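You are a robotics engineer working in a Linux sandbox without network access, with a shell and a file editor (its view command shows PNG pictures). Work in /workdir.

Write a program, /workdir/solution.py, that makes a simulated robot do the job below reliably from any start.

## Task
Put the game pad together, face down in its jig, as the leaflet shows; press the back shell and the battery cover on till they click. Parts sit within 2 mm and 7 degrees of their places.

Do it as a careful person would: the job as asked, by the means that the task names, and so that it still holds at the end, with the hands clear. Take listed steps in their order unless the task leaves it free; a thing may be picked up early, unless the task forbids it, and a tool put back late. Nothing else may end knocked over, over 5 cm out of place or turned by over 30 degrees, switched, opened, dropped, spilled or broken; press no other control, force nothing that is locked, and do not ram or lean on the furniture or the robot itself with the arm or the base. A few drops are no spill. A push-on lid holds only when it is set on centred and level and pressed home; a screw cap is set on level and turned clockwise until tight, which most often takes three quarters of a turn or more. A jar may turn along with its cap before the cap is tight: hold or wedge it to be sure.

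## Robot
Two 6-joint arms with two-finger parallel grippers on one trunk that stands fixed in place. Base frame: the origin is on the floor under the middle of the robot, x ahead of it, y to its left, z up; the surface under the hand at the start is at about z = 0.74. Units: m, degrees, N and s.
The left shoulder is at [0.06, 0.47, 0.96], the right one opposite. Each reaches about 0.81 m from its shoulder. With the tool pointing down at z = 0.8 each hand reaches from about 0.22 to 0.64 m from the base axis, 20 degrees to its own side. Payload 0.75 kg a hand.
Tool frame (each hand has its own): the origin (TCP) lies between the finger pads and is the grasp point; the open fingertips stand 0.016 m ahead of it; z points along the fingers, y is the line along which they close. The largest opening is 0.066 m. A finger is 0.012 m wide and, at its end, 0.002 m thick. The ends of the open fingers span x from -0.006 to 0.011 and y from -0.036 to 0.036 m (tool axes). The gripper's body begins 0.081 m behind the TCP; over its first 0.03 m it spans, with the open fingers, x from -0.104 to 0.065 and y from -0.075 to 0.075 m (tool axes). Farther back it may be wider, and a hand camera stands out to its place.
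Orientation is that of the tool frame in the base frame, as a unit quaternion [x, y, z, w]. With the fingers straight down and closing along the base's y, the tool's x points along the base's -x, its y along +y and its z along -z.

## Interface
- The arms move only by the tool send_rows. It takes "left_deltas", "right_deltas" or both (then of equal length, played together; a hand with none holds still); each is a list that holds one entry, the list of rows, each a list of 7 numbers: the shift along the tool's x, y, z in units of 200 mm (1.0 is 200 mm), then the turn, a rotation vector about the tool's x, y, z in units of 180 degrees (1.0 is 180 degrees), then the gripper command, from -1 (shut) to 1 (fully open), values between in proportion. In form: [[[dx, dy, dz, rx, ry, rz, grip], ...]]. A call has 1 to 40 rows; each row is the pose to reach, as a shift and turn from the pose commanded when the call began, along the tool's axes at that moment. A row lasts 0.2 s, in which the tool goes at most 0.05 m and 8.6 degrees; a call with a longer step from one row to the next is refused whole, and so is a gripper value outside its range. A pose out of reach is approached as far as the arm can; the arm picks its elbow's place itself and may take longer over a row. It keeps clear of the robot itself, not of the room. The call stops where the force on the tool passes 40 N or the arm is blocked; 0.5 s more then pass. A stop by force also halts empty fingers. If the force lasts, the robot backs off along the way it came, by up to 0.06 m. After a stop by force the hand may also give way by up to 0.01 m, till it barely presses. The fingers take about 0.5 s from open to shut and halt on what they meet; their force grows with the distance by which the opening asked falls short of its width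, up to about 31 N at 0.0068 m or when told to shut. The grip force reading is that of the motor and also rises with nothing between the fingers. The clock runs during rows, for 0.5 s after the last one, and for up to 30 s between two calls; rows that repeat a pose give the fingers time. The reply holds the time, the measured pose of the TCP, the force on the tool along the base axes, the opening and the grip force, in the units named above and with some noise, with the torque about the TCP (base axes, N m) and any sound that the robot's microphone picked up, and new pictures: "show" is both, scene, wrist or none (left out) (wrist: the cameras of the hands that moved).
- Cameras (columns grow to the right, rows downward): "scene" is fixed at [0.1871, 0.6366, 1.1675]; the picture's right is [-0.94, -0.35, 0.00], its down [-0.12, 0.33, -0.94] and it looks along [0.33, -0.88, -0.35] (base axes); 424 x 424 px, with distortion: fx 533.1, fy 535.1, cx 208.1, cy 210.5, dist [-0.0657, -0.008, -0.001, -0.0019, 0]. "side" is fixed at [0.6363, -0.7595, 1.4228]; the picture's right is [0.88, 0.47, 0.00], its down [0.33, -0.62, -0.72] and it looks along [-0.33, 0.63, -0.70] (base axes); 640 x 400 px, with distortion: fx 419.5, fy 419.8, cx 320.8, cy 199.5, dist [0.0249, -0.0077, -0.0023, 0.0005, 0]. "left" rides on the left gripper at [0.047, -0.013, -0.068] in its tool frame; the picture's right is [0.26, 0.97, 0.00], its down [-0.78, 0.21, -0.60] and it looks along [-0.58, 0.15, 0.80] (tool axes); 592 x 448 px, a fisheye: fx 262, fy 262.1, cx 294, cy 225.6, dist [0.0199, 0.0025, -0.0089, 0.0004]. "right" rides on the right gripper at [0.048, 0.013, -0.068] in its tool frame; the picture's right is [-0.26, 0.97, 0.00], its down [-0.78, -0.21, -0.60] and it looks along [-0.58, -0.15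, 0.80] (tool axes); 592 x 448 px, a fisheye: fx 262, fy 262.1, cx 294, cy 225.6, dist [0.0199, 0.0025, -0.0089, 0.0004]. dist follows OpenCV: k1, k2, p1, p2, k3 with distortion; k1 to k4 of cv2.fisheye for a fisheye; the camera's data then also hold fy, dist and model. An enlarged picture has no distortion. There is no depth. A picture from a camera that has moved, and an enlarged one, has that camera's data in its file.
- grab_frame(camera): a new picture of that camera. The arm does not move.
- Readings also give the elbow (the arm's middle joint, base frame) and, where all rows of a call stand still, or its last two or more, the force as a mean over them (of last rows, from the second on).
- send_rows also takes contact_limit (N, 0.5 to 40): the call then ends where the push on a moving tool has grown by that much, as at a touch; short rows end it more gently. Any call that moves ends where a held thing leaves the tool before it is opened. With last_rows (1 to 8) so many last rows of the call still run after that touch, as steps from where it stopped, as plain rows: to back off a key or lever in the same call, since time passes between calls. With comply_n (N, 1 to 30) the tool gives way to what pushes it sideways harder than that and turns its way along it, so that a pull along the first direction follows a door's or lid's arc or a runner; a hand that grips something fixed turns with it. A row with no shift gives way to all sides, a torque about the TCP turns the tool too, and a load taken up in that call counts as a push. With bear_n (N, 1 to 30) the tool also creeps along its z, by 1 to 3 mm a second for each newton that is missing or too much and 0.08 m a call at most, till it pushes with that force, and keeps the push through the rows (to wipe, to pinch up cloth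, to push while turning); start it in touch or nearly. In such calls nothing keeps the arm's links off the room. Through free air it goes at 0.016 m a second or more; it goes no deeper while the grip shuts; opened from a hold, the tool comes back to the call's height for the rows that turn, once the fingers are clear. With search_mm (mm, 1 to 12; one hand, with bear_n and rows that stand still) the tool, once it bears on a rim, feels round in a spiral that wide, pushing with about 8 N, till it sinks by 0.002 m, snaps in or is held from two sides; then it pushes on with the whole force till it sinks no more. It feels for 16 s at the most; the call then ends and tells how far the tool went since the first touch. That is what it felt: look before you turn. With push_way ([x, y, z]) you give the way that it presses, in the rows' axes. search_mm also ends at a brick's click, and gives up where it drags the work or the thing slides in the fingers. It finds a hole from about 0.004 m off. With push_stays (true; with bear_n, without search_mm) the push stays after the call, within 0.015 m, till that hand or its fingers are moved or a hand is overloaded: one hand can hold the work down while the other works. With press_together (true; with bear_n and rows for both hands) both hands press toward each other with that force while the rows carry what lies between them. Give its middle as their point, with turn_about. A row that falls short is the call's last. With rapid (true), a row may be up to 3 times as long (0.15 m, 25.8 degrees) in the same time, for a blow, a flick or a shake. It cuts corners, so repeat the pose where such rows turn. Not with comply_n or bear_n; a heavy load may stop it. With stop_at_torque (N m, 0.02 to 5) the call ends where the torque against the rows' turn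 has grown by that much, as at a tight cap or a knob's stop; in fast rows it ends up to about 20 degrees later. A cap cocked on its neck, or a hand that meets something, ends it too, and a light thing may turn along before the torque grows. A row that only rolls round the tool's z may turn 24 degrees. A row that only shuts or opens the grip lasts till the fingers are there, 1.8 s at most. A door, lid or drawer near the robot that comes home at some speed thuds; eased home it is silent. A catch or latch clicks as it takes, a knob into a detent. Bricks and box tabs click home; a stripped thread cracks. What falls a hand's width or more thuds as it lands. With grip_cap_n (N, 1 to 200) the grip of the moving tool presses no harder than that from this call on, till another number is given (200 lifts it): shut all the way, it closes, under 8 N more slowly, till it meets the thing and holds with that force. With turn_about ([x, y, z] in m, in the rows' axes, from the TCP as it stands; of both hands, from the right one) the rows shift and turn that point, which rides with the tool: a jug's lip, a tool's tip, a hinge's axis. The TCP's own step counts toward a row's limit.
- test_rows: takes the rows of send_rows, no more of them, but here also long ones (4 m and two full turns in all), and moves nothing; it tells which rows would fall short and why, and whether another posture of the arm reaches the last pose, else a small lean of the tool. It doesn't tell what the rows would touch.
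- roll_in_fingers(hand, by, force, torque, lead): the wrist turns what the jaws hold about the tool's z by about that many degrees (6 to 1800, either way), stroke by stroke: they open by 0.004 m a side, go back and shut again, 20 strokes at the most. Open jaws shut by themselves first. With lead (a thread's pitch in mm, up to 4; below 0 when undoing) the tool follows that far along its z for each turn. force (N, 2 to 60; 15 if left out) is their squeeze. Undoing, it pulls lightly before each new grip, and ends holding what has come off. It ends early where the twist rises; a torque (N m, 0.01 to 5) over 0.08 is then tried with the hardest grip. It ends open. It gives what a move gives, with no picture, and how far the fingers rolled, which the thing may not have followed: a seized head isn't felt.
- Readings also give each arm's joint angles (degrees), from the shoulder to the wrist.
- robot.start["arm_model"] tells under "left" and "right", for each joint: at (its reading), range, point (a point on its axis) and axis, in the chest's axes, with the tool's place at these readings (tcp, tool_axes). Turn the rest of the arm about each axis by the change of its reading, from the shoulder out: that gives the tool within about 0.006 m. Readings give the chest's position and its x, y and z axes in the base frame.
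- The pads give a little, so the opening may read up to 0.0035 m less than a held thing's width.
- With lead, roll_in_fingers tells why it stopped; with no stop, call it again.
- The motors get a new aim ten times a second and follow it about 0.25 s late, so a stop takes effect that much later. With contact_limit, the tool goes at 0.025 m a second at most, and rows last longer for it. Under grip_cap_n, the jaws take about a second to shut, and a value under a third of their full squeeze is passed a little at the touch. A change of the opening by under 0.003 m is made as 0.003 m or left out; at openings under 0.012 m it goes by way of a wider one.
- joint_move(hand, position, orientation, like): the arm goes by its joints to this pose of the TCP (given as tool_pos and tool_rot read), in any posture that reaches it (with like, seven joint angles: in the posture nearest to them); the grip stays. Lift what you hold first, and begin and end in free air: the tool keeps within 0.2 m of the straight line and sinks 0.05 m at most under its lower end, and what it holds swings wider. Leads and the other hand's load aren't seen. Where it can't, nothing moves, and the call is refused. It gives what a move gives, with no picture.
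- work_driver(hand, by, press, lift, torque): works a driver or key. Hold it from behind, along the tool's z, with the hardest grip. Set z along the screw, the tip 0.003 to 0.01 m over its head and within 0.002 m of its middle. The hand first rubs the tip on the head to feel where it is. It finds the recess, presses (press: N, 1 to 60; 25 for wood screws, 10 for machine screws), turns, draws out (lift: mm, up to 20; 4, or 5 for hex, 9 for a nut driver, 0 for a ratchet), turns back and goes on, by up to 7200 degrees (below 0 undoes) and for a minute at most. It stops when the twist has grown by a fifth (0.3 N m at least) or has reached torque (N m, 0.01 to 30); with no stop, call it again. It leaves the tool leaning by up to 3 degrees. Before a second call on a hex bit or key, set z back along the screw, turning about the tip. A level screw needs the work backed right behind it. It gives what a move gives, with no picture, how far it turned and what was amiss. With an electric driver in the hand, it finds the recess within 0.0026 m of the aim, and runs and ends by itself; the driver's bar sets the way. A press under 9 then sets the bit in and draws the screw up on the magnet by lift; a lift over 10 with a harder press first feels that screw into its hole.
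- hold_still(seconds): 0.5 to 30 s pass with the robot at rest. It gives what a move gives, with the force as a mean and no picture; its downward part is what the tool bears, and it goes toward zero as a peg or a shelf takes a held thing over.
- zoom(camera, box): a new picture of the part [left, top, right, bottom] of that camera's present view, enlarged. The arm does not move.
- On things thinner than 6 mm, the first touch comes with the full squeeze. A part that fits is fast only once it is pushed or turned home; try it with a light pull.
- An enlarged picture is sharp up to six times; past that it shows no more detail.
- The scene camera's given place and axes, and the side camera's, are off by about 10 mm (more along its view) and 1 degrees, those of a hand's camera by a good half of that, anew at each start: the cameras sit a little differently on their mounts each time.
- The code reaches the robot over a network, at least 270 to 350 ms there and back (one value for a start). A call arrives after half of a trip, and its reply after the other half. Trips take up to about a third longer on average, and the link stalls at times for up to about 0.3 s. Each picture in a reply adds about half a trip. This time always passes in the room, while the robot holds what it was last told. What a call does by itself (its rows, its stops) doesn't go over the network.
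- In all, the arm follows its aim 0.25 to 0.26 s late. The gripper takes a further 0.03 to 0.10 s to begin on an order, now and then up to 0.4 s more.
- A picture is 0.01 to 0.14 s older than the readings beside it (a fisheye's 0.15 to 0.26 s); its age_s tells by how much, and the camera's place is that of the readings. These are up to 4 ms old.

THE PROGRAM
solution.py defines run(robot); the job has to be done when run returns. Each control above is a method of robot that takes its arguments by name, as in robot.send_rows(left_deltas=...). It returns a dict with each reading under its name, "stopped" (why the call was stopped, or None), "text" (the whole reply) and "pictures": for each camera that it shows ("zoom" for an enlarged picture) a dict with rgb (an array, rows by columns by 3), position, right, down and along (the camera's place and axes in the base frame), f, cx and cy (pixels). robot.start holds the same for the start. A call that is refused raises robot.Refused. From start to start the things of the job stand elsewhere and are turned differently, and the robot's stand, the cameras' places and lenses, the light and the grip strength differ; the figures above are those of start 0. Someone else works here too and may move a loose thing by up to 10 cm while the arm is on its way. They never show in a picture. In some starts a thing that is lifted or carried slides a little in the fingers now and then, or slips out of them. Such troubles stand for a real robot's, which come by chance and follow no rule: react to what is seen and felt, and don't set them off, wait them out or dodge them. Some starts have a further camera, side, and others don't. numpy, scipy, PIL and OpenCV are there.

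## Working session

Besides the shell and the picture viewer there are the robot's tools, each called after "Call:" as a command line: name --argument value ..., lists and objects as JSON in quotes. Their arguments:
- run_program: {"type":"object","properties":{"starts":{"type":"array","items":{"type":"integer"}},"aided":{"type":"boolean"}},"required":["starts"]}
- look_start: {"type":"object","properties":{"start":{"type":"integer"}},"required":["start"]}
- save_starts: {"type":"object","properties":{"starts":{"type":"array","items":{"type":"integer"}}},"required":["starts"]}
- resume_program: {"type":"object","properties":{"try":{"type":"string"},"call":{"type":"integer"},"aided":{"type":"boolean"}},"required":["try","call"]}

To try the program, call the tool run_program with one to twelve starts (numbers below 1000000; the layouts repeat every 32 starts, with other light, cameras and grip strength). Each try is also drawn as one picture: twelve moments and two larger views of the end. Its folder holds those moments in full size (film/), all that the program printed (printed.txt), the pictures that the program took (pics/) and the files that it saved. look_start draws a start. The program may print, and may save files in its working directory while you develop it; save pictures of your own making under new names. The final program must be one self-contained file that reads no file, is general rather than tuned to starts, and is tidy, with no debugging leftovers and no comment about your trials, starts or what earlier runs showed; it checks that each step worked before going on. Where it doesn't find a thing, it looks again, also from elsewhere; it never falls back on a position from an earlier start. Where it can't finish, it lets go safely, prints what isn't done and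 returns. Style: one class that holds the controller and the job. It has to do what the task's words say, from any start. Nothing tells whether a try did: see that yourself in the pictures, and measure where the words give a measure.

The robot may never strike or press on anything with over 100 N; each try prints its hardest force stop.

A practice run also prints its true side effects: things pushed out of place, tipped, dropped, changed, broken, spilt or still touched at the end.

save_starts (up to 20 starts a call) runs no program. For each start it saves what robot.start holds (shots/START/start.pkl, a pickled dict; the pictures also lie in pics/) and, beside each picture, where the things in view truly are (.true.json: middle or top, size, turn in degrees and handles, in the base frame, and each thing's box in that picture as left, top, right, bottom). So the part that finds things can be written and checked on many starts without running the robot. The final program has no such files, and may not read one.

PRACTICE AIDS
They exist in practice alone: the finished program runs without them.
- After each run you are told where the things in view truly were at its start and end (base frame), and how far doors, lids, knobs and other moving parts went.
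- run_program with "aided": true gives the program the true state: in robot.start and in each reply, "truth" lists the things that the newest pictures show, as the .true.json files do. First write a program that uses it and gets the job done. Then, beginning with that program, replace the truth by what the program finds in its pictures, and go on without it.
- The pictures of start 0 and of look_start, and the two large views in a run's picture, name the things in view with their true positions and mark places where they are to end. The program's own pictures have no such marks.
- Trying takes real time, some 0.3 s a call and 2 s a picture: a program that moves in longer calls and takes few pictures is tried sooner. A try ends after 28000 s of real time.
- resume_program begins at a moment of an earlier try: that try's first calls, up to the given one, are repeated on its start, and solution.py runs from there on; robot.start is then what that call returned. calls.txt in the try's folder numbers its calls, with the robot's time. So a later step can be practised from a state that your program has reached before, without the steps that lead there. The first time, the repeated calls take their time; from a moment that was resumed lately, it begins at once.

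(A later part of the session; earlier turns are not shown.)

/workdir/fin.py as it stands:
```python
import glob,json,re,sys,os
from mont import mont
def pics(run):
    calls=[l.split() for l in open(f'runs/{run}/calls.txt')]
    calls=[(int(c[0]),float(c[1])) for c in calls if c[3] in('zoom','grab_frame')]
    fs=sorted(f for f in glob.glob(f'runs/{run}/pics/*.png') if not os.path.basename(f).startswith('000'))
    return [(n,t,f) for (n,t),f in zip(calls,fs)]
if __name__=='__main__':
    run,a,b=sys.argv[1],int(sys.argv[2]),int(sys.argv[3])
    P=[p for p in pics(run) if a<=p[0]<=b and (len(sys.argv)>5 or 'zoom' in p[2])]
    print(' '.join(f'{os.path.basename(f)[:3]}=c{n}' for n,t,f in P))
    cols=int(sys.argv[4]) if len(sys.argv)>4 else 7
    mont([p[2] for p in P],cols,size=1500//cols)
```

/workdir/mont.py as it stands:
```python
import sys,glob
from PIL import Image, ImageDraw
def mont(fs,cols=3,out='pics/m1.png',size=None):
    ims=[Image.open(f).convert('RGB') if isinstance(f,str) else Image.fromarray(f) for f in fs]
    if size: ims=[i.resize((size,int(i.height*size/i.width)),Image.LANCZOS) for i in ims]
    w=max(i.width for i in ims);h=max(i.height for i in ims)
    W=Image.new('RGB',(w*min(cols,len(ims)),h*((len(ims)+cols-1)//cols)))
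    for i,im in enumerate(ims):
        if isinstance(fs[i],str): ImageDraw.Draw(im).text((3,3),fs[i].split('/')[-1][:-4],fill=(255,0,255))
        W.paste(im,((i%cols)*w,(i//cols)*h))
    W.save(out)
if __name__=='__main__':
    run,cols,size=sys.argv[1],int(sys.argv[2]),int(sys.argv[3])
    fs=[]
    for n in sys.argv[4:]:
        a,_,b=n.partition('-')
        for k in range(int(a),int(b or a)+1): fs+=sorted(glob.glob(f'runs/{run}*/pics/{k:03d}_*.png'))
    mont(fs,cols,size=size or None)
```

```bash
cd /workdir && sed -n 820,1240p core.py
```

```text
        return found

    def front_shells(self, views):
        found = [part for view in views for part in self.detect(view, ['front shell']) if part.plausible]
        return sorted(found, key=lambda part: part.doubt)

    @staticmethod
    def same(part, other):
        """Whether two records stand for one thing."""
        return (other.colour == part.colour and (part.kind, other.kind) != ('cover', 'back shell')
                and norm((other.pose - part.pose)[:2, 3]) < 4 + other.shape.size[1] / 2)

    @staticmethod
    def overlap(part, other):
        """Whether two records claim the same room."""
        return norm((other.pose - part.pose)[:2, 3]) < (part.shape.size[1] + other.shape.size[1]) / 2

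    def unknown_parts(self, views, kinds):
        """What may be parts of these kinds in the wide pictures and is not yet known, the likeliest first."""
        found = []
        for part in sorted((part for view in views for part in self.detect(view, kinds)), key=lambda part: part.doubt):
            known = any(self.same(part, other) for other in self.fitted + self.parts + found)
            if not known and (self.mat is None or self.map_value(self.mat, part.pose[:3, 3])):
                found.append(part)
        return found

    def overviews(self, arm, shift):
        """Wide pictures of the arm's side of the table, from places that are shifted forward and outward."""
        views = []
        for x, y, heading, tilt in [(350, 70, 25, 0), (440, 130, 10, 10), (440, 300, 0, 5), (350, 300, -5, 0)]:
            place = (x + shift[0], arm.side * (y + shift[1]), self.table + 170)
            with suppress(Unreachable):
                self.travel(arm, downward(place, -arm.side * heading, tilt), 130)
            views.append(self.photograph(arm))
        if arm.white is None:
            arm.white = self.commonest_tint(self.tints(views[0].rgb)[60:260, 200:400].reshape(-1, 3))
        return views

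    def map_clutter(self, views):
        """Map the work area. What is not bare table stands low within it, and tall beyond the table's borders."""
        bare = np.max([self.colour_map(self.top_view(view, 0), 'table') for view in views], axis=0) > 0.5
        bare = ndimage.binary_opening(bare, iterations=3) | self.footprint(apply(self.shell.pose, outline(220, 105, 5, 0)))
        whole = bare.copy()
        for part in self.parts:
            raised = part.pose[2, 3] > self.table + 4
            patch = self.footprint(apply(part.pose, self.corners(part.shape, 35 if raised else 14)))
            whole |= patch & (part.shape.size[0] > 40)
            bare |= patch & (not raised)
        labels = ndimage.label(whole)[0]
        whole = ndimage.binary_fill_holes(labels == np.bincount(labels[whole]).argmax())
        distances = norm(np.moveaxis(np.indices(MAP_SIZE), 0, 2) + MAP_CORNER - self.shell.pose[:2, 3], axis=2)
        low = ndimage.binary_opening(whole & ~bare, iterations=4)
        near_edge = np.flatnonzero(whole.sum(1) > 300)[0]
        whole[:near_edge + 20] = whole[near_edge + 20]
        self.mat = ndimage.binary_erosion(whole, iterations=10) & (distances < WORK_RADIUS)
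        self.mat[:near_edge] = False
        labels = ndimage.label(self.mat)[0]
        self.mat = labels == np.bincount(labels[self.mat]).argmax()
        whole[:near_edge + 20] = True
        self.clutter = np.clip(2.5 * ndimage.distance_transform_edt(~whole), (REST_HEIGHT - 2) * low, 130)

    def survey(self, views):
        """Note the loose parts and the clutter round the jig. Returns whether all the parts were seen."""
        self.parts, self.mat = [], None
        off_jig = self.height_map(None, 3) == 0
        self.parts = [part for part in self.unknown_parts(views, list(KINDS)[1:])
                      if part.plausible and self.map_value(off_jig, part.pose[:3, 3])]
        self.map_clutter(views)
        self.parts = [part for part in self.parts if self.map_value(self.mat, part.pose[:3, 3])]
        return not Counter(task.kind for task in STEPS) - Counter(part.kind for part in self.parts)

    # ------------------------------------------------------------------------ calibration

    def measure_fingers(self, arm):
        """Find the fingertips in the camera's frame, which also tells where the camera truly sits."""
        self.set_grip(arm, 30)
        shape = Record(size=(30, 30, 1), solids=self.fingers(arm.opening, length=45), marks=[], creases=[])
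        ends = np.array([(x, y, z) for x in (-9, 9) for y in (-27, 27) for z in (6, -14)])
        results = []
        for x, y in [(400, 170), (340, 90), (420, 60), (330, 230)]:
            self.travel(arm, downward((x, arm.side * y, self.table + 110), -arm.side * 50, 0), 110)
            view = self.photograph(arm, apply(self.hand_pose(arm), ends))
            results += [self.fit(view, shape, 'dark', flat(z=depth) @ arm.tips, spread(9, 9, 9, 0.8, 0.8))
                        for depth in (0, 12, -12)]
            best = max(results, key=lambda result: result.support)
            if best.match > 0.95:
                break
        if best.match < FAIR_MATCH:
            raise RuntimeError(f'the {arm.name} camera does not get a clear view of its fingers')
        arm.mount, arm.tips = arm.mount @ arm.tips @ inv(best.pose), best.pose
        self.set_grip(arm, FULL_OPENING)

    def viewpoints(self, arm):
        """Hand poses, varied in heading and tilt, from which the camera sees the front shell."""
        centre = apply(self.shell.pose, np.array([0, 0, 17]))
        azimuth = np.degrees(self.bearings(arm, self.shell.pose)[0])
        camera = inv(arm.tips)
        ray = camera[:3, :3] @ (0, -0.28, 0.96)
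        poses = []
        for turn, tilts, nearest in [(0, (25, 35, 45), 170), (45, (10, 25, 40), 190), (25, (35, 45), 280),
                                     (-25, (40, 45), 200), (-45, (10, 25, 40), 190), (0, (0, 10, 20, 30), 200)]:
            options = [downward(centre, azimuth + turn, tilt) @ pose(-camera[:3, 3] - distance * ray)
                       for tilt in tilts for distance in range(nearest, nearest + 150, 25)]
            poses += [hand for hand in options if self.strain(arm, hand) < 8 and hand[0, 3] > 240][:1]
        return poses

    def solve_calibration(self):
        """Fit the errors of both arms, and the front shell's place, to all sightings of that shell."""
        doubts = np.tile(np.r_[np.radians([1, 1.2, 1.2, 2.5, 2, 3]), 1.5, 1.5, 1.5, np.radians([0.4] * 3)], 2)
        noise = np.repeat([0.5, np.radians(0.15)], 3)

        def residuals(values):
            errors, shell = dict(zip(('left', 'right'), values[:24].reshape(2, 12))), flat(*values[24:])
            misses = [difference(shell, self.camera_pose(arm, q, errors[arm.name]) @ seen) / noise
                      for arm, q, seen in self.sightings]
            return np.r_[np.ravel(misses), values[:24] / doubts, (values[26] - TABLE_HEIGHT) / 3]

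        start = np.r_[self.arms[0].errors, self.arms[1].errors, self.shell.pose[:3, 3], yaw_of(self.shell.pose)]
        values = least_squares(residuals, start, x_scale=np.r_[doubts, 5, 5, 5, 1], loss='soft_l1', f_scale=2).x
        self.arms[0].errors, self.arms[1].errors = values[:24].reshape(2, 12)
        self.shell.pose, self.table = flat(*values[24:]), values[26]

    def calibrate(self, arm):
        """Learn the arm's errors by looking at the front shell from several sides."""
        count, shell = 0, self.shell
        near, far = spread(5, 5, 5, 1.5, 2), spread(20, 20, 25, 4, 5)
        for hand in self.viewpoints(arm) * 2:
            with suppress(Unreachable):
                self.travel(arm, hand, 90)
            guess = shell.pose if count else (self.front_shells([self.photograph(arm)]) + [shell])[0].pose
            view = self.photograph(arm, apply(guess, self.corners(shell.shape, 15)))
            camera = self.camera_pose(arm, view.q)
            results = (self.fit(view, shell.shape, 'teal', inv(camera) @ guess @ flat(z=rise, yaw=turn), doubt,
                                self.finger_obstacles(view), (0, 180))
                       for doubt, rise, turn in [(near, 0, 0), (far, 0, 0), (far, 0, 180), (far, -15, 0), (far, 15, 180)])
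            result = next((result for result in results if result.match > 0.8), None)
            if result:
                if not self.sightings:
                    shell.pose = camera @ result.pose
                self.sightings.append((arm, view.q, result.pose))
                self.solve_calibration()
                count += 1
                if count == 6:
                    break
        if count < 3:
            raise RuntimeError(f'the {arm.name} camera does not get a clear view of the front shell')

    def prepare(self):
        """Look over the table, calibrate both arms and find the parts."""
        views = []
        for arm in self.arms:
            self.take_aim(arm)
            self.park(arm)
        for shift in VIEW_SHIFTS:
            for arm in self.arms:
                self.clear_way(arm)
                views += self.overviews(arm, shift)
                if shift is VIEW_SHIFTS[0]:
                    self.measure_fingers(arm)
            shells = self.front_shells(views)
            if shells:
                break
        else:
            raise RuntimeError('the front shell is not to be seen')
        self.shell = shells[0]
        for arm in self.arms:
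            self.clear_way(arm)
            self.calibrate(arm)
        if not self.survey(views):
            for arm in self.arms:
                self.clear_way(arm)
                views += self.overviews(arm, VIEW_SHIFTS[1])
            self.survey(views)

    # ------------------------------------------------------------------------ planning

    @staticmethod
    def map_cells(points):
        return np.clip(np.rint(points[..., :2] - MAP_CORNER).astype(int), 0, np.subtract(MAP_SIZE, 1))

    def map_value(self, layer, points):
        cells = self.map_cells(points)
        return layer[cells[..., 0], cells[..., 1]]

    def footprint(self, points):
        """The map's cells under the convex body round some points."""
        hull = cv2.convexHull(self.map_cells(points)[:, ::-1].astype(np.int32))
        return cv2.fillConvexPoly(np.zeros(MAP_SIZE, np.uint8), hull, 1) > 0

    def height_map(self, without, margin):
        """How high the jig and the parts but one stand above the table, widened by the margin."""
        heights = np.zeros(MAP_SIZE, np.float32)
        bodies = [apply(self.shell.pose, points) for points in JIG]
        others = [apply(part.pose, body.points) for part in self.fitted + self.parts if part is not without
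                  for body in part.shape.solids]
        for index, points in enumerate(bodies + others):
            layer = self.footprint(points)
            top = points[:, 2].max() - self.table
            heights[layer] = top if index < len(bodies) else np.maximum(heights[layer], top)
        return cv2.dilate(heights, disc(margin))

    def ground_map(self, without):
        """How high a part would lie that has fallen there."""
        return np.maximum(self.height_map(without, 0), self.clutter)

    def needed_lift(self, heights, hands, closed, opened, load=()):
        """How much higher the hand and the points of its load would have to be to touch nothing, between two openings."""
        back, across = np.reshape(np.meshgrid([0, 3, 7, 12, 20, 35, 60], np.linspace(0, 1, 5)), (2, -1))
        x = 5 + 0.194 * back - across * (10 + 0.536 * back)
        fingers = [(x, side * (opened / 2 + 1.5 + 0.46 * back), -back) for side in (1, -1)]
        fingers += [(x[back == 0], np.full(5, side * closed / 2), np.zeros(5)) for side in (1, -1)]
        body = [(x, y, z) for x in (-104, -50, 0, 65) for y in (-75, -35, 0, 35, 75) for z in (-97, -160, -240)]
        body += [(60, y, -80) for y in (-25, 0, 25)] + list(load)
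        points = np.vstack([np.hstack(fingers).T, body])
        points = np.einsum('...ij,nj->...ni', hands[..., :3, :3], points) + hands[..., None, :3, 3]
        return (self.map_value(heights, points) + self.table - points[..., 2]).max(-1)

    @staticmethod
    def grips(part, stretched):
        """The ways to hold a part: the hand's pose in the part's frame, and what speaks against each.

        A stretched arm may take it nearer its end and with the fingers leaning farther. It may also
        come to it askew, as the part swings square between the closing fingers.
        """
        force, levels, sides = GRIPS[KINDS[part.kind][0]]
        angular = stretched and part.shape.size[0] > 31
        grips = []
        for level, (heading, width, shift), skew in product(levels, sides, (0, -10, 10, -20, 20) if angular else (0,)):
            shift -= angular * min((sum(part.shape.size[:2]) - width) / 4, 22 if shift else 14) * (1 - abs(skew) / 40)
            span = round(width / np.cos(np.radians(skew)) + 12 * abs(np.tan(np.radians(skew))))
            for tilt in range(0, 55 if stretched else 45, 5) if span < FULL_OPENING - 6 else ():
                ahead = -5 + 0.12 * tilt + 5 * np.cos(np.radians(tilt))
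                hand = downward((ahead, 0, level + 5 * np.sin(np.radians(tilt))), 0, tilt)
                approach, hand = (flat(yaw=heading) @ flat(shift, yaw=turn) @ hand for turn in (skew, 0))
                cost = (((tilt - 10) / 15) ** 2 + (shift / 20) ** 2 + (skew / 4) ** 2
                        + 3 * levels.index(level) + 8 * (width < 12))
                grips.append(Record(approach=approach, span=span, hand=hand, width=width, level=level,
                                    force=force, cost=cost))
        return grips

    def crowding(self, part, hands, widths, gap, limit):
        """What speaks against hand poses for want of room; infinite if they need a lift over the limit."""
        widths = np.broadcast_to(widths, hands.shape[:-2])
        costs = np.zeros(widths.shape)
        maps = [self.height_map(part, margin) for margin in (1, 3, 6)] + [self.clutter]
        for width in np.unique(widths):
            chosen = widths == width
            opened = min(width + gap, FULL_OPENING)
            tight, near, wide, tall = (self.needed_lift(heights, hands[chosen], width, opened).clip(0) for heights in maps)
            cost = 0.5 * tight + 0.4 * near + 0.15 * wide + 0.3 * (tall - 2).clip(0)
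            costs[chosen] = np.where(tight > limit, np.inf, cost)
        return costs

    def free_room(self, part):
        """How far each map cell is from the work area's border and from all things but the part."""
        return ndimage.distance_transform_edt(self.mat & (self.ground_map(part) < 1))

    def spare_places(self, part):
        """Poses on the bare table where the part can be laid down to be gripped anew."""
        free = self.free_room(part)
        turns = [0] if part.shape is SHAPES['button'] else ALL_ROUND
        places = [flat(x, y, self.table, yaw) for x in range(270, 500, 20) for y in range(-280, 300, 20)
                  if self.map_value(free, np.array([x, y])) > part.shape.size[1] * 0.7 + 20 for yaw in turns]
        places = np.array(places).reshape(-1, 4, 4)
        rims = np.einsum('pij,nj->pni', places[:, :3, :3], outline(*part.shape.size[:2], 1, 0)) + places[:, None, :3, 3]
        return places[self.map_value(free, rims).min(1) > 12]

    def seats(self, task):
        return np.array([task.seat @ flat(yaw=turn) for turn in task.turns])

    def plan(self, part, task):
        """The best arm and grip for the part, and a spare place to take it to if it cannot go straight to its seat."""
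        if lean(part.pose) > TOPPLED:
            return self.plan_righting(part)
        return self.plan_upright(part, task, stretched=False) or self.plan_upright(part, task, stretched=True)

    def plan_upright(self, part, task, stretched):
        """A plan for a part that lies the right way up. A stretched arm only fetches it nearer."""
        grips = self.grips(part, stretched)
        approaches, spans, hands, widths, levels, costs = map(np.array, zip(*[
            (grip.approach, grip.span, grip.hand, grip.width, grip.level, grip.cost) for grip in grips]))
        clearance = apply(part.pose, self.corners(part.shape, 0))[:, 2].min() - self.table
        raised = clearance > 4
        picks = flat(z=0 if raised else -clearance) @ part.pose @ approaches
        puts = self.base_of(task).pose @ self.seats(task)[:, None] @ hands
        pick_costs = costs + self.crowding(part, picks, spans, PICK_GAP, 1.5) + 30 * (raised & (levels == 0))
        put_costs = self.crowding(part, puts, widths, RELEASE_GAP, task.entry - 2.5)
        picking = np.array([pick_costs + self.strain(arm, picks, LEEWAY * stretched) for arm in self.arms])
        putting = np.array([(put_costs + self.strain(arm, puts)).min(0) for arm in self.arms])
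        direct = np.where(stretched, np.inf, picking + putting)
        arm, grip = np.unravel_index(direct.argmin(), direct.shape)
        best = Record(cost=direct.min(), arm=self.arms[arm], grip=grips[grip], spare=None)
        if best.cost > RELAY_COST:
            places = self.spare_places(part)
            resting = np.array([self.strain(arm, places[:, None] @ hands) for arm in self.arms])
            first = resting + picking[:, None]
            second = resting + np.where(levels < 0, np.inf, costs + putting)[:, None]
            totals = first.min((0, 2), initial=np.inf) + second.min((0, 2), initial=np.inf) + RELAY_COST
            if totals.min(initial=np.inf) < best.cost:
                place = totals.argmin()
                arm, grip = np.unravel_index(first[:, place].argmin(), picking.shape)
                best = Record(cost=totals.min(), arm=self.arms[arm], grip=grips[grip], spare=places[place])
        return best if np.isfinite(best.cost) else None

    def toppled_grips(self, part):
        """The ways to hold a part that is not upright: hand poses, widths and what speaks against each."""
        shape, heights = part.shape, self.height_map(part, 1)
        round_part = shape.size[0] == shape.size[1]
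        axis = np.cross(part.pose[:3, 2], (0, 0, 1)) if round_part else part.pose[:3, 0]
        centre, grips = apply(part.pose, np.array([0, 0, 0.65 * shape.size[2]])), []
        for turn in range(0, 360, 30):
            heading = np.degrees(np.arctan2(axis[1], axis[0])) + turn
            hands = np.array([downward(centre, heading, tilt) @ flat(z=2) for tilt in RIGHTING_TILTS])
            width = round(np.ptp(surface(shape, part.pose) @ hands[0, :3, 1]))
            lifts = (self.needed_lift(heights, hands, width, width + PICK_GAP) + 1).clip(0)
            askew = turn % 90 > 0 and not (round_part and lean(part.pose) > 160)
            if 0.7 * shape.size[0] < width < FULL_OPENING - PICK_GAP:
                grips += [(flat(z=lift) @ hand, width, lift + 70 * askew) for hand, lift in zip(hands, lifts) if lift < 7]
        return grips

    def plan_righting(self, part):
        """A plan to turn a toppled part upright and to lay it down so.

        The wrist swings farthest sideways. Where it cannot right the part at once, it lays it on
        its side with its top pointing that way, well away from the table's edge.
        """
        grips = self.toppled_grips(part)
        if not grips:
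            return None
        picks, widths, costs = map(np.array, zip(*grips))
        pick_costs = costs + self.crowding(part, picks, widths, PICK_GAP, 1.5)
        spots = np.unique(self.spare_places(part)[:, :3, 3], axis=0)[::4] + (0, 0, max(7, part.shape.size[1] / 2))
        puts = np.array([downward((0, 0, 0), heading, tilt) for heading in range(-150, 180, 30) for tilt in RIGHTING_TILTS])
        puts = np.concatenate([pose(spot) @ puts for spot in spots])
        put_costs = self.crowding(part, puts, widths.max(), RELEASE_GAP, 0)
        put_costs += norm((puts - part.pose)[:, :2, 3], axis=1) / 200
        tops = np.einsum('pij,kj->pki', puts[:, :3, :3], (inv(picks) @ part.pose)[:, :3, 2])
        leans, facing = np.degrees(np.arccos(tops[..., 2].clip(-1, 1))), np.arctan2(tops[..., 1], tops[..., 0])
        settled = np.select([leans < 15, leans < 115], [0, 80], 180)
        brink = 2 * ramp(self.map_value(ndimage.distance_transform_edt(self.mat), puts[:, :3, 3]), 100, 40)
        plans = []
        for arm in self.arms:
            cramped = (ramp(norm(puts[:, :2, 3] - arm.shoulder[:2], axis=1), 450, 600)
                       + ramp(puts[:, 0, 3] - TRUNK_FRONT, 90, 60) + brink)
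            awkward = 15 * (np.cos(facing - self.bearings(arm, puts)[0][:, None]) ** 2 + cramped[:, None])
            totals = ((settled + np.abs(leans - settled)) / 2 + awkward * (settled > 0)
                      + pick_costs + self.strain(arm, picks) + (put_costs + self.strain(arm, puts))[:, None])
            put, pick = np.unravel_index(totals.argmin(), totals.shape)
            hand, width, force = inv(part.pose) @ picks[pick], widths[pick], GRIPS[KINDS[part.kind][0]][0]
            grip = Record(approach=hand, span=width, hand=hand, width=width, level=None, force=force)
            place = puts[put] @ inv(hand)
            place[2, 3] += self.table - surface(part.shape, place)[:, 2].min()
            plans.append(Record(cost=totals.min(), arm=arm, grip=grip, spare=place))
        best = min(plans, key=lambda plan: plan.cost)
        return best if np.isfinite(best.cost) else None

    def best_seat(self, arm, part, task):
        """The turn of the seat that suits the part as it sits in the hand, or None if none does."""
        seats = self.seats(task)
        hands = self.base_of(task).pose @ seats @ inv(arm.held)
        costs = self.crowding(part, hands, arm.width, RELEASE_GAP, task.entry - 2) + self.strain(arm, hands, LEEWAY - 2)
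        return seats[costs.argmin()] if np.isfinite(costs.min()) else None

    def base_of(self, task):
        return next(part for part in [self.shell, *self.fitted] if part.kind == task.base)

    # ------------------------------------------------------------------------ close looks

    def cross_turn(self, view, placed, obstacles, doubt):
        """By how many degrees to turn the key so that the cross under its disc lies on sharp edges."""
        image = cv2.GaussianBlur(np.sqrt(view.rgb / view.rgb.mean() * 30000), (0, 0), 1.2).mean(2)
        turns, scores = np.arange(-45, 45), []
        for turn in turns:
            points, pixels, normals, _ = self.visible_edges(view, SHAPES['key'], placed @ flat(yaw=turn), obstacles)
            low = points[:, 2] < 7.5
            scores.append(0)
            if low.any():
                levels = self.sample(image, pixels[low, None] + np.c_[-4:5:2] * normals[low, None])
                sharpness = np.abs(levels @ (0, -1, 0, 1, 0)) - np.abs(levels @ (-1, 1, 0, -1, 1))
                scores[-1] = (np.sqrt(sharpness.clip(0, 9)) - 1).sum()
        return turns[np.argmax(scores - np.minimum(np.radians(turns) ** 2 / doubt / 2, 8))]

    def shows_dots(self, view, placed):
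        """Whether a rubber has its black dots up."""
        spots = np.array([np.c_[DIAMOND, np.full(4, 3.25)], outline(20, 20, 0, 2.5, corner_points=1)])
        dots, between = self.sample(self.tints(view.rgb)[..., 2], self.project(view, apply(placed, spots)))
        return between.max() - np.median(dots) > 0.6

    def surroundings(self, part, camera):
        """The bodies that may hide a part, with their poses in the camera's frame."""
        others = [other for other in [self.shell, *self.fitted, *self.parts]
                  if other is not part and norm(other.pose[:3, 3] - part.pose[:3, 3]) < 150]
        obstacles = [(other.shape.solids, inv(camera) @ other.pose, False) for other in others]
        if part is not self.shell:
            obstacles.append(([FLOOR], inv(camera) @ self.shell.pose, False))
        return obstacles

    def close_up(self, arm, part, margin):
        return self.photograph(arm, apply(part.pose, self.corners(part.shape, margin)))

    def sight(self, view, part, guess, doubt, turns=(0,)):
        """Fit a part to a picture. The guess and the result's pose are in the base frame."""
        camera = self.camera_pose(view.arm, view.q)
        obstacles = self.finger_obstacles(view) + self.surroundings(part, camera)
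        result = self.fit(view, part.shape, part.colour, inv(camera) @ guess, doubt, obstacles, turns)
        if part.kind == 'direction key' and doubt[5, 5] > np.radians(2.5) ** 2 and result.tone > 0.3:
            turned = result.pose @ flat(yaw=self.cross_turn(view, result.pose, obstacles, doubt[5, 5]))
            result = self.fit(view, part.shape, part.colour, turned, spread(0.5, 0.5, 0.5, 0.3, 0.5), obstacles)
        coloured = result.tone > {'teal': 0.85, 'green': 0.72}.get(part.colour, 0.4)
        likely = coloured and (part.kind != 'rubber' or self.shows_dots(view, result.pose))
        result.good, result.fair = (likely and result.match > least for least in (GOOD_MATCH, FAIR_MATCH))
        angular = part.shape.size[0] > 31    # straight edges also match when shifted along them; the colour does not
        result.pose, result.score = camera @ result.pose, max(result.support, 0) * (result.tone if angular else 1)
        return result

    def sight_base(self, view, task):
        """The pose of what a step's part goes onto, as this picture has it."""
        base = self.base_of(task)
        result = self.sight(view, base, base.pose, spread(0.7, 0.7, 0.7, 0.2, 0.25))
        return result.pose if result.match > 0.6 else base.pose
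```

```bash
cd /workdir && sed -n 1240,1677p core.py
```

```text
    def sight_held(self, arm, part, margin=5):
        """Look how the part sits in the hand. Returns the picture, or None if the part is not seen there."""
        part.pose = self.hand_pose(arm) @ arm.held
        if not max(arm.width - 9, 6) < arm.opening < arm.width + 3:
            return None
        view = self.close_up(arm, part, margin)
        hand, best = self.hand_pose(arm), None
        spin = spread(0, 0, 0, 0, 5 * (part.kind == 'direction key'))    # a disc may roll between the fingers
        for shift, pivot in [(0, 0), (3, 0), (0, 15), (0, -15), (6, 0), (0, 30), (0, -30)]:
            held = step((0, 0, shift, 0, np.radians(pivot), 0)) @ arm.held
            result = self.sight(view, part, hand @ held, carry_spread(spread(1.5, 0.5, 1.5, 2, 2, pitch=4), held) + spin)
            if best is None or result.match > best.match + 0.08 and result.support > best.support + 8:
                best = result
            if best.match > 0.88:
                break
        if best.match > FAIR_MATCH:
            part.pose, arm.held = best.pose, inv(hand) @ best.pose
            return view

    # ------------------------------------------------------------------------ finding a part

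    def easiest_hand(self, point, tilt, arms):
        """The arm and hand pose that reach a point most easily, with about that tilt."""
        options = [(arm, downward(point, heading, leaning), ((leaning - tilt) / 15) ** 2 + (arm is not self.busy))
                   for arm in arms for heading in range(-90, 91, 15) for leaning in range(0, 45, 5)]
        return min(options, key=lambda option: self.strain(*option[:2]) + option[2])[:2]

    def resting_place(self, ground, shape, place):
        """The pose in which a shape would lie on the ground under a level place: on the lowest plane that clears it."""
        points = apply(place, np.mgrid[-0.5:0.5:15j, -0.5:0.5:9j, 0:1].reshape(3, -1).T * shape.size)
        offsets = np.c_[points[:, :2] - place[:2, 3], np.ones(len(points))]
        rise_x, rise_y, height = linprog((0, 0, 1), -offsets, -self.map_value(ground, points), bounds=(None, None)).x
        slope = rotation(np.arctan([rise_y, -rise_x, 0]).clip(-0.5, 0.5))
        return pose((*place[:2, 3], self.table + height), slope @ place[:3, :3])

    def on_shell(self, part, placed):
        """Whether a part at that pose would lie on a shell of its own colour, where it is hard to make out."""
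        return part.colour == self.shell.colour and placed[2, 3] > self.table + 25

    def search_pose(self, view, part):
        """Fit a part that may have fallen and may lie in any way near its supposed place."""
        shape, points, ground = part.shape, surface(part.shape, part.pose), self.ground_map(part)
        middle = flat(*(points.min(0) + points.max(0))[:2] / 2, 0, yaw_of(part.pose))
        uneven = ground[self.footprint(apply(part.pose, self.corners(shape, 8)))].max() > 2
        doubt, results = spread(4, 4, 4, 10, 12) if uneven else spread(4, 4, 1, 1.5, 12), []
        ring = DIAMOND * (0.25 + shape.size[1] / 45)
        farther = [*ring @ [(1, 1), (-1, 1)], *2 * ring] if part.colour == self.shell.colour else []
        for shift in [(0, 0), *ring, *farther]:
            place = self.resting_place(ground, shape, middle @ flat(*shift))
            for posture in postures(shape)[:3 if part.kind in TOPPLING else 1]:
                on_side = 45 < lean(posture) < 135
                if not (on_side and self.on_shell(part, place)):
                    results += [self.sight(view, part, place @ flat(yaw=yaw) @ posture, carry_spread(doubt, posture))
                                for yaw in range(0, 360, 30 if on_side and shape.size[0] < 20 else 90)]
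            best = max(results, key=merit)
            if best.good or not uneven or max(result.tone for result in results) < 0.3:
                break
        return best if part.kind in TOPPLING else self.improve(view, part, best)

    def improve(self, view, part, best):
        """Try the poses round a poor fit, as long as that leads to a better one. The part may lean on something."""
        length, width = part.shape.size[:2]
        changes = np.diag([0.12 * length, 0.25 * width, 6, 0.3, min(0.3, 16 / length), min(0.4, 30 / length)])
        for _ in range(6):
            if best.tone < 0.3 or best.good and best.match > 0.92:
                break
            other = max((self.sight(view, part, best.pose @ step(change), spread(4, 4, 4, 10, 12), LIKE_TURNS[part.kind])
                         for change in [np.zeros(6), *changes, *-changes]), key=merit)
            if merit(other) < (best.good, best.fair, best.score + 3):
                break
            best = other
        return best

    def look_closely(self, arm, hand, part):
        """Fit a part to a picture that is taken from above that hand pose."""
        self.clear_way(arm)
        arm.grip = FULL_OPENING
        lift = self.needed_lift(self.ground_map(part), hand, FULL_OPENING, FULL_OPENING) + 15
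        self.travel(arm, flat(z=max(lift, 35 + part.shape.size[0] / 4)) @ hand)
        view = self.close_up(arm, part, 12 + part.shape.size[1] / 3)
        doubt = spread(4, 4, 1, 0.4, 45 if part.kind == 'direction key' else 6)
        result = self.sight(view, part, part.pose, doubt, LIKE_TURNS[part.kind])
        if not result.good or result.match < 0.95:
            other = self.search_pose(view, part)
            if merit(other) > (result.good, result.fair, 1.1 * result.score + 4):
                result = other
        return self.cover_side(view, part, result) if part.kind == 'cover' else result

    def cover_side(self, view, part, result):
        """Tell which way up the cover lies: with its open side up, it shows many more edges."""
        if not result.fair or TOPPLED < lean(result.pose) < 180 - TOPPLED:
            return result
        flipped = self.sight(view, part, result.pose @ postures(part.shape)[-1], spread(1.5, 1.5, 1, 0.4, 2))
        closed, opened = sorted((result, flipped), key=lambda side: lean(side.pose))
        return opened if opened.good and opened.support > 1.28 * closed.support or not closed.fair else closed

    def examine(self, part, task, visits):
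        """Go to a part that was seen from afar and find its exact pose. Returns whether it is there.

        A doubtful match calls for a look from another side. Each further look asks a little less,
        except where the part lies on a shell of its own colour.
        """
        plan = self.plan(part, task) if lean(part.pose) < TOPPLED and not visits else None
        if plan:
            arm, hand = plan.arm, part.pose @ plan.grip.approach
        else:
            arm, hand = self.easiest_hand(part.pose[:3, 3], 10, self.arms)
        for looks in (visits, visits + 1):
            if not np.isfinite(self.strain(arm, hand, LEEWAY)):
                break
            result = self.look_closely(arm, hand, part)
            taken = any(other.colour == part.colour and norm((other.pose - result.pose)[:3, 3]) < 5
                        for other in [self.shell, *self.fitted])
            if taken or not result.fair or surface(part.shape, result.pose)[:, 2].min() < self.table - 4:
                break
            part.pose = result.pose
            allowance = 0 if self.on_shell(part, part.pose) else 0.04 * looks
            if result.match > max(GOOD_MATCH - allowance, FAIR_MATCH + 0.09 * (not part.plausible)):
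                return True
            arm, hand = self.easiest_hand(part.pose[:3, 3], 30 if lean(hand) > 160 else 0, self.arms)
        return False

    def candidates(self, kind):
        """Where a part of that kind may lie, the likeliest first. It looks round ever more widely."""
        known = [part for part in self.parts if part.kind == kind]
        doubtful = [part for part in known[:1] if self.on_shell(part, part.pose)]
        yield from known[len(doubtful):1]
        yield from self.unknown_parts([self.look_down(self.busy)], [kind])[:2] + doubtful
        for shift in VIEW_SHIFTS:
            for arm in sorted(self.arms, key=lambda arm: arm is not self.busy):
                self.clear_way(arm)
                yield from self.unknown_parts(self.overviews(arm, shift), [kind])[:3]
            yield from known[1:]
            known = []

    def locate(self, task):
        """Find a loose part for the step, and put it first among the known ones."""
        tried = []
        for part in self.candidates(task.kind):
            self.forget(part)
            visits = sum(norm(part.pose[:2, 3] - place) < 10 for place in tried)
            tried.append(part.pose[:2, 3])
            with suppress(Unreachable):
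                if visits < 3 and self.examine(part, task, visits):
                    self.parts = [part] + [other for other in self.parts
                                           if not self.overlap(part, other) and not self.on_shell(other, other.pose)]
                    return part
        raise RuntimeError(f'no {task.kind} is to be found')

    def forget(self, part):
        self.parts = [other for other in self.parts if other is not part]

    def look_down(self, arm):
        """Rise from where the hand is and take a wide picture."""
        arm.grip = FULL_OPENING
        self.travel(arm, self.easiest_hand((*self.hand_pose(arm)[:2, 3], self.table + 130), 5, [arm])[1], 130)
        return self.photograph(arm)

    # ------------------------------------------------------------------------ handling

    def clear_way(self, arm):
        self.busy = arm
        for other in self.arms:
            if other is not arm and other.side * self.hand_pose(other)[1, 3] < 300:
                self.park(other)

    def align(self, arm, goal, points, across, upright):
        """Nudge the hand until the points that ride with it are where the goal pose has them."""
        carried = apply(inv(goal), points)
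        for attempt in range(8):
            errors = apply(self.hand_pose(arm), carried) - points
            slack = 1 + attempt / 7
            if abs(errors[:, 2].mean()) > upright * slack:
                self.creep(arm, goal, points.mean(0), [SHOULDER, *WRIST], touching=attempt > 2)
            elif norm(errors[:, :2], axis=1).max() > across * slack:
                self.creep(arm, goal, points.mean(0), WRIST)
            else:
                break

    def pick_up(self, part, plan):
        """Grip the part and lift it. Returns whether it is in the hand."""
        arm, grip = plan.arm, plan.grip
        self.clear_way(arm)
        arm.grip = min(grip.span + PICK_GAP, FULL_OPENING)
        goal = part.pose @ grip.approach
        self.travel(arm, flat(z=surface(part.shape, part.pose)[:, 2].max() + 4 - lowest_tip(goal)) @ goal)
        doubt = spread(1.5, 1.5, 1, 0.4, 3.5 if part.kind == 'direction key' else 1.5)
        view = self.close_up(arm, part, 6)
        result = self.sight(view, part, part.pose, doubt)
        if not (result.fair or result.tone > 0.95 and result.match > 0.55):
            other = self.search_pose(view, part)
            part.pose = other.pose if other.fair else part.pose
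            return False
        part.pose = result.pose
        goal = part.pose @ grip.approach
        self.move(arm, goal, pace=4)
        self.align(arm, goal, goal[None, :3, 3], 1.0, 0.9)
        if grip.level == 0:
            self.creep(arm, flat(z=-1.5) @ goal, goal[:3, 3] - (0, 0, 1.5), [SHOULDER, *WRIST], touching=True)
        arm.held, arm.width = inv(self.hand_pose(arm)) @ goal @ inv(grip.hand), grip.width
        arm.held[1, 3] = inv(grip.hand)[1, 3]
        self.set_grip(arm, 0, grip_cap_n=grip.force)
        self.clicked = False
        self.move(arm, flat(z=15) @ self.hand_pose(arm), pace=6)
        return self.sight_held(arm, part) is not None

    def carry(self, arm, part, goal):
        """Take the held part to a hand pose, low over what lies between, so that it would not fall far."""
        here = self.hand_pose(arm)
        hands = np.array([here, *self.line(arm, here, goal, 22)])
        ground = cv2.dilate(self.ground_map(part).clip(6).astype(np.float32), disc(20))
        grid = np.mgrid[-0.5:0.5:7j, -0.5:0.5:3j, 0:1:2j].reshape(3, -1).T * part.shape.size
        lifts = self.needed_lift(ground, hands, arm.width, arm.width, apply(arm.held, grid))
        heights = np.minimum(hands[:, 2, 3] + lifts + 12, self.table + CROSSING)
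        hands[:, 2, 3] = ndimage.uniform_filter1d(ndimage.maximum_filter1d(heights, 3), 3)
        try:
            self.move(arm, *hands, goal)
        except Unreachable:
            self.travel(arm, goal)

    def release(self, arm):
        arm.grip = min(arm.width + RELEASE_GAP, FULL_OPENING)
        self.send(arm, [arm.aim] * 3)
        self.move(arm, flat(z=22) @ self.hand_pose(arm), pace=6)

    def laying_pose(self, arm, part, place):
        """The hand pose that lays the held part there, pivoted only as far as the arm and the table require."""
        pivots = np.arange(-40, 45, 10)
        hands = np.array([place @ inv(arm.held) @ step((0, 0, 0, 0, angle, 0)) for angle in np.radians(pivots)])
        hands[:, 2, 3] += [self.table - surface(part.shape, hand @ arm.held)[:, 2].min() for hand in hands]
        lifts = self.needed_lift(self.height_map(part, 0), hands, arm.width, arm.width).clip(0)
        best = np.argmin(self.strain(arm, hands, LEEWAY).clip(0, 250) / 10 + lifts + np.abs(pivots) / 2)
        return flat(z=lifts[best]) @ hands[best]

    def lay_down(self, arm, part, place):
        """Lay the held part on the table, unless it is lost on the way."""
        self.carry(arm, part, flat(z=8) @ self.laying_pose(arm, part, place))
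        if self.sight_held(arm, part) is None and arm.opening < 6:
            return
        self.move(arm, flat(z=-0.5) @ self.laying_pose(arm, part, place), pace=3, touching=True)
        part.pose = place
        self.release(arm)

    def put_back(self, arm, part):
        """Lay down what the hand still holds. If it has lost the part, suppose that to lie below it."""
        if arm.grip > 0:
            return
        self.send(arm, [arm.aim] * 4)
        if arm.opening > 6:
            places = self.spare_places(part)
            hands = places @ inv(arm.held)
            costs = (self.strain(arm, hands, LEEWAY - 2) + self.crowding(part, hands, arm.width, RELEASE_GAP, 20)
                     + norm(places[:, :3, 3] - part.pose[:3, 3], axis=1) / 100)
            self.lay_down(arm, part, places[costs.argmin()])
        if arm.grip == 0:
            part.pose[2, 3] = self.table + np.median(self.ground_map(part)[self.footprint(surface(part.shape, part.pose))])

    def insert(self, arm, part, task):
        """Carry the held part to its seat and probe till it engages. Returns the seat if it has."""
        ends = np.array([(side * 0.4 * part.shape.size[0], 0, 0) for side in (1, -1)])
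        seat, drift = None, np.zeros(2)
        for attempt in range(10):
            if seat is None:
                seat = self.best_seat(arm, part, task)
                if seat is None:
                    return None
                self.carry(arm, part, flat(z=task.entry + 7) @ self.base_of(task).pose @ seat @ inv(arm.held))
            view = self.sight_held(arm, part, 20)
            if view is None:
                return None
            target = self.sight_base(view, task) @ seat
            goal = target @ inv(arm.held)
            opened = min(arm.width + RELEASE_GAP, FULL_OPENING)
            lift = max(0, self.needed_lift(self.height_map(part, 0), goal, arm.width, opened))
            if lift > task.entry - 2 or not np.isfinite(self.strain(arm, goal, LEEWAY)):
                seat = None
                continue
            mouth, probe = flat(z=task.entry + 2), flat(z=max(lift, task.entry - 3))
            if norm(difference(self.hand_pose(arm), goal)[3:]) > np.radians(1.5):
                self.move(arm, flat(z=task.entry + 5) @ goal, pace=5)
            self.align(arm, mouth @ goal, apply(mouth @ target, ends), 0.55, 1.0)
            self.creep(arm, probe @ goal, (probe @ target)[:3, 3], [SHOULDER, *WRIST], True, min(2.5 * attempt, 4), drift)
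            *aside, height = (self.hand_pose(arm) @ arm.held - target)[:3, 3]
            drift = np.clip(drift + np.multiply(aside, 0.7 if attempt else 1.3), -4, 4)
            if height < task.entry - 1.2:
                if height > lift + 1.5:
                    self.move(arm, flat(z=lift + 0.3) @ goal, pace=2, touching=True)
                self.sight_held(arm, part)
                if apply(inv(target) @ part.pose, ends)[:, 2].max() < task.entry - 1:
                    return seat
            self.move(arm, flat(z=task.entry + 6) @ goal, pace=5)

    def press(self, spot, force=None, shift=(0, 0)):
        """Press on a spot with shut fingers: lightly, or with a force that is kept through a shift. Returns the arm.

        The shoulder is the softest joint, so the force is upright when the aim swings round the shoulder.
        """
        arm, hand = self.easiest_hand(spot, 0, self.arms)
        hand = hand @ flat(-3 * min(1, (180 - lean(hand)) / 10))
        hand = flat(z=spot[2] - lowest_tip(hand)) @ hand
        self.clear_way(arm)
        arm.grip = 0
        self.travel(arm, flat(z=8) @ hand)
        over = flat(z=2.5) @ hand
        self.align(arm, over, over[None, :3, 3], 1.2, 1.2)
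        if force:
            outward = (spot - arm.shoulder) / norm(spot - arm.shoulder)
            way = outward * outward[2] - (0, 0, 1)
            places = np.linspace((0, 0), shift, int(norm(shift) / 3) + 1)
            aims = [arm.aim] * 15 + [flat(*place) @ arm.aim for place in places]
            self.send(arm, aims, bear_n=force, push_way=(way / norm(way) @ arm.aim[:3, :3]).tolist())
            self.take_aim(arm)
        else:
            self.creep(arm, flat(z=-3) @ hand, hand[:3, 3] - (0, 0, 3), [SHOULDER, *WRIST], touching=True)
        self.move(arm, flat(z=12) @ self.hand_pose(arm), pace=10, touching=True)
        arm.grip = FULL_OPENING
        self.move(arm, flat(z=25) @ hand)
        return arm

    def slide_clear(self, part):
        """Slide a part that leans on something, is hemmed in or lies far off onto free table. Returns whether it did."""
        if lean(part.pose) > TOPPLED or surface(part.shape, part.pose)[:, 2].min() > self.table + 6:
            return False
        inward = min(((arm.shoulder - part.pose[:3, 3])[:2] for arm in self.arms), key=norm)
        downhill = part.pose[:2, 2] / max(norm(part.pose[:2, 2]), 0.15)
        wanted = 30 * downhill + inward * max(0, 1 - 620 / norm(inward))
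        shifts = np.array([shift for shift in product(range(-70, 75, 5), repeat=2) if norm(shift) < 72])
        rims = apply(part.pose, self.corners(part.shape, 0))[:, :2]
        rims = np.linspace(rims, np.roll(rims, 1, axis=0), 12).reshape(-1, 2) + shifts[:, None]
        cramped = (15 - self.map_value(self.free_room(part), rims)).clip(0)
        shift = shifts[np.argmin(norm(shifts - wanted, axis=1) + 3 * cramped.max(1) + 10 * cramped.mean(1))]
        if norm(shift) < 10:
            return False
        spots = apply(part.pose, np.array(PRESS_SPOTS[KINDS[part.kind][0]], float))
        self.press(spots[np.argmax(spots[:, :2] @ shift)], 4, shift)
        part.pose = flat(*part.pose[:2, 3] + shift, self.table, yaw_of(part.pose))
        return True

    def seating(self, arm, part, task, seat):
        """Look at a part that was let go. Returns its pose relative to the seat, or None if it is not there."""
        view = self.close_up(arm, part, 20)
        target = self.sight_base(view, task) @ seat
        result, other = (self.sight(view, part, guess, spread(0.7, 0.7, 0.8, 2, 1.5)) for guess in (target, part.pose))
        if (other.good, other.support) > (result.good, result.support + 4):
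            result = other
        offset = inv(target) @ result.pose
        if result.fair and norm(offset[:2, 3]) < 2.5:
            part.pose = result.pose
            return offset

    def settle(self, arm, part, task, seat):
        """Check that the part that was let go lies in its seat, and press it home. Returns whether it is in."""
        spots = np.array(PRESS_SPOTS[KINDS[part.kind][0]], float)
        for attempt in range(6):
            offset = self.seating(arm, part, task, seat)
            if offset is None or not task.clicks and norm(offset[:2, 3]) > 1.5 and lean(offset) > 6 and attempt:
                return False
            rises = (apply(offset, spots) - spots)[:, 2]
            latched = self.clicked or not task.clicks
            if latched and rises.max() < 1.3 + 0.3 * attempt and lean(offset) < 5 + 0.7 * attempt:
                return True
            spot = spots[0 if not latched and rises.max() < rises[0] + 1 else rises.argmax()]
            arm = self.press(apply(part.pose, spot), None if latched else min(22 + 3 * attempt, 30))
        return False

    def bring(self, part, task):
        """Take the part one stage toward its seat. Returns the seat if the part was let go in it."""
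        plan = self.plan(part, task)
        stuck = plan is None or self.misses >= (1 if lean(part.pose) > 8 else 2)
        with suppress(Unreachable, self.robot.Refused):
            if stuck and self.slide_clear(part):
                self.misses = 0
                return None
        if plan is None:
            self.forget(part)
            return None
        self.misses += 1
        with suppress(Unreachable, self.robot.Refused):
            if self.pick_up(part, plan):
                self.misses = 0
                if plan.spare is not None:
                    self.lay_down(plan.arm, part, plan.spare)
                elif (seat := self.insert(plan.arm, part, task)) is not None:
                    self.release(plan.arm)
                    return seat
        self.put_back(plan.arm, part)

    def taken_seat(self, part, task):
        """The seat in which the part lies already, or None."""
        for seat in self.seats(task):
            offset = difference(self.base_of(task).pose @ seat, part.pose)
            if norm(offset[:2]) < 2 and offset[2] < task.entry - 1 and norm(offset[3:]) < np.radians(9):
                return seat

    def install(self, task):
        """Do one step of the leaflet."""
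        seat = None
        for _ in range(20):
            with suppress(Unreachable, self.robot.Refused):
                part = self.locate(task)
                seat = self.taken_seat(part, task) if seat is None else None
                if seat is None:
                    seat = self.bring(part, task)
                if seat is not None and self.settle(self.busy, part, task, seat):
                    self.forget(part)
                    part.pose = self.base_of(task).pose @ seat
                    self.fitted.append(part)
                    return
        raise RuntimeError(f'the {task.kind} cannot be brought into its place')

    def withdraw(self, arm):
        """Let go of what the hand still holds, close above the ground, and take the hand clear."""
        with suppress(Unreachable, self.robot.Refused):
            if arm.grip == 0 and arm.opening > 6:
                hand = self.hand_pose(arm)
                lift = self.needed_lift(self.ground_map(None), hand, arm.width, arm.width)
                self.move(arm, flat(z=min(0, lift + 10)) @ hand, pace=6, touching=True)
                self.release(arm)
        with suppress(Unreachable, self.robot.Refused):
            arm.grip = FULL_OPENING
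            self.park(arm)

    def assemble(self):
        """Do the whole job, or as much of it as can be done."""
        try:
            self.prepare()
            for task in STEPS:
                self.install(task)
            print('The game pad is assembled.')
        except (RuntimeError, self.robot.Refused) as trouble:
            print(f'Stopped, as {trouble}. Not fitted:', ', '.join(task.kind for task in STEPS[len(self.fitted):]))
        for arm in self.arms:
            self.withdraw(arm)


def run(robot):
    GamePadAssembler(robot).assemble()
```

```bash
cd /workdir && ls runs/065_start30 && head -5 runs/065_start30/calls.txt && awk '{print $4}' runs/065_start30/calls.txt | sort | uniq -c; cat runs/065_start30/printed.txt; ls runs/065_start30/film; python fin.py 065_start30 60 250 8
```

```text
calls.txt
film
film.png
pics
printed.txt
solution.py
1 0.9 s joint_move
2 4.4 s send_rows
3 5.4 s joint_move
4 9.0 s send_rows
5 13.2 s send_rows
     10 grab_frame
      4 joint_move
    298 send_rows
    112 zoom
The game pad is assembled.
00_0s.png
01_43s.png
02_68s.png
03_111s.png
04_173s.png
05_223s.png
06_321s.png
07_405s.png
08_569s.png
09_783s.png
10_872s.png
11_985s.png
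079=c60 082=c62 088=c67 090=c69 094=c72 098=c75 100=c77 103=c79 107=c83 110=c85 116=c91 120=c94 124=c97 126=c99 130=c103 133=c105 140=c111 142=c113 147=c117 149=c119 156=c125 163=c131 167=c135 171=c138 173=c140 175=c142 181=c147 183=c149 186=c152 189=c155 192=c157 194=c159 198=c163 200=c165 208=c172 211=c175 215=c178 222=c185 229=c191 231=c193 233=c195 241=c202 243=c204 247=c208 251=c211 254=c214 256=c216 258=c218 263=c223 266=c225 271=c230 274=c233 276=c235 279=c237 283=c241 285=c243
```

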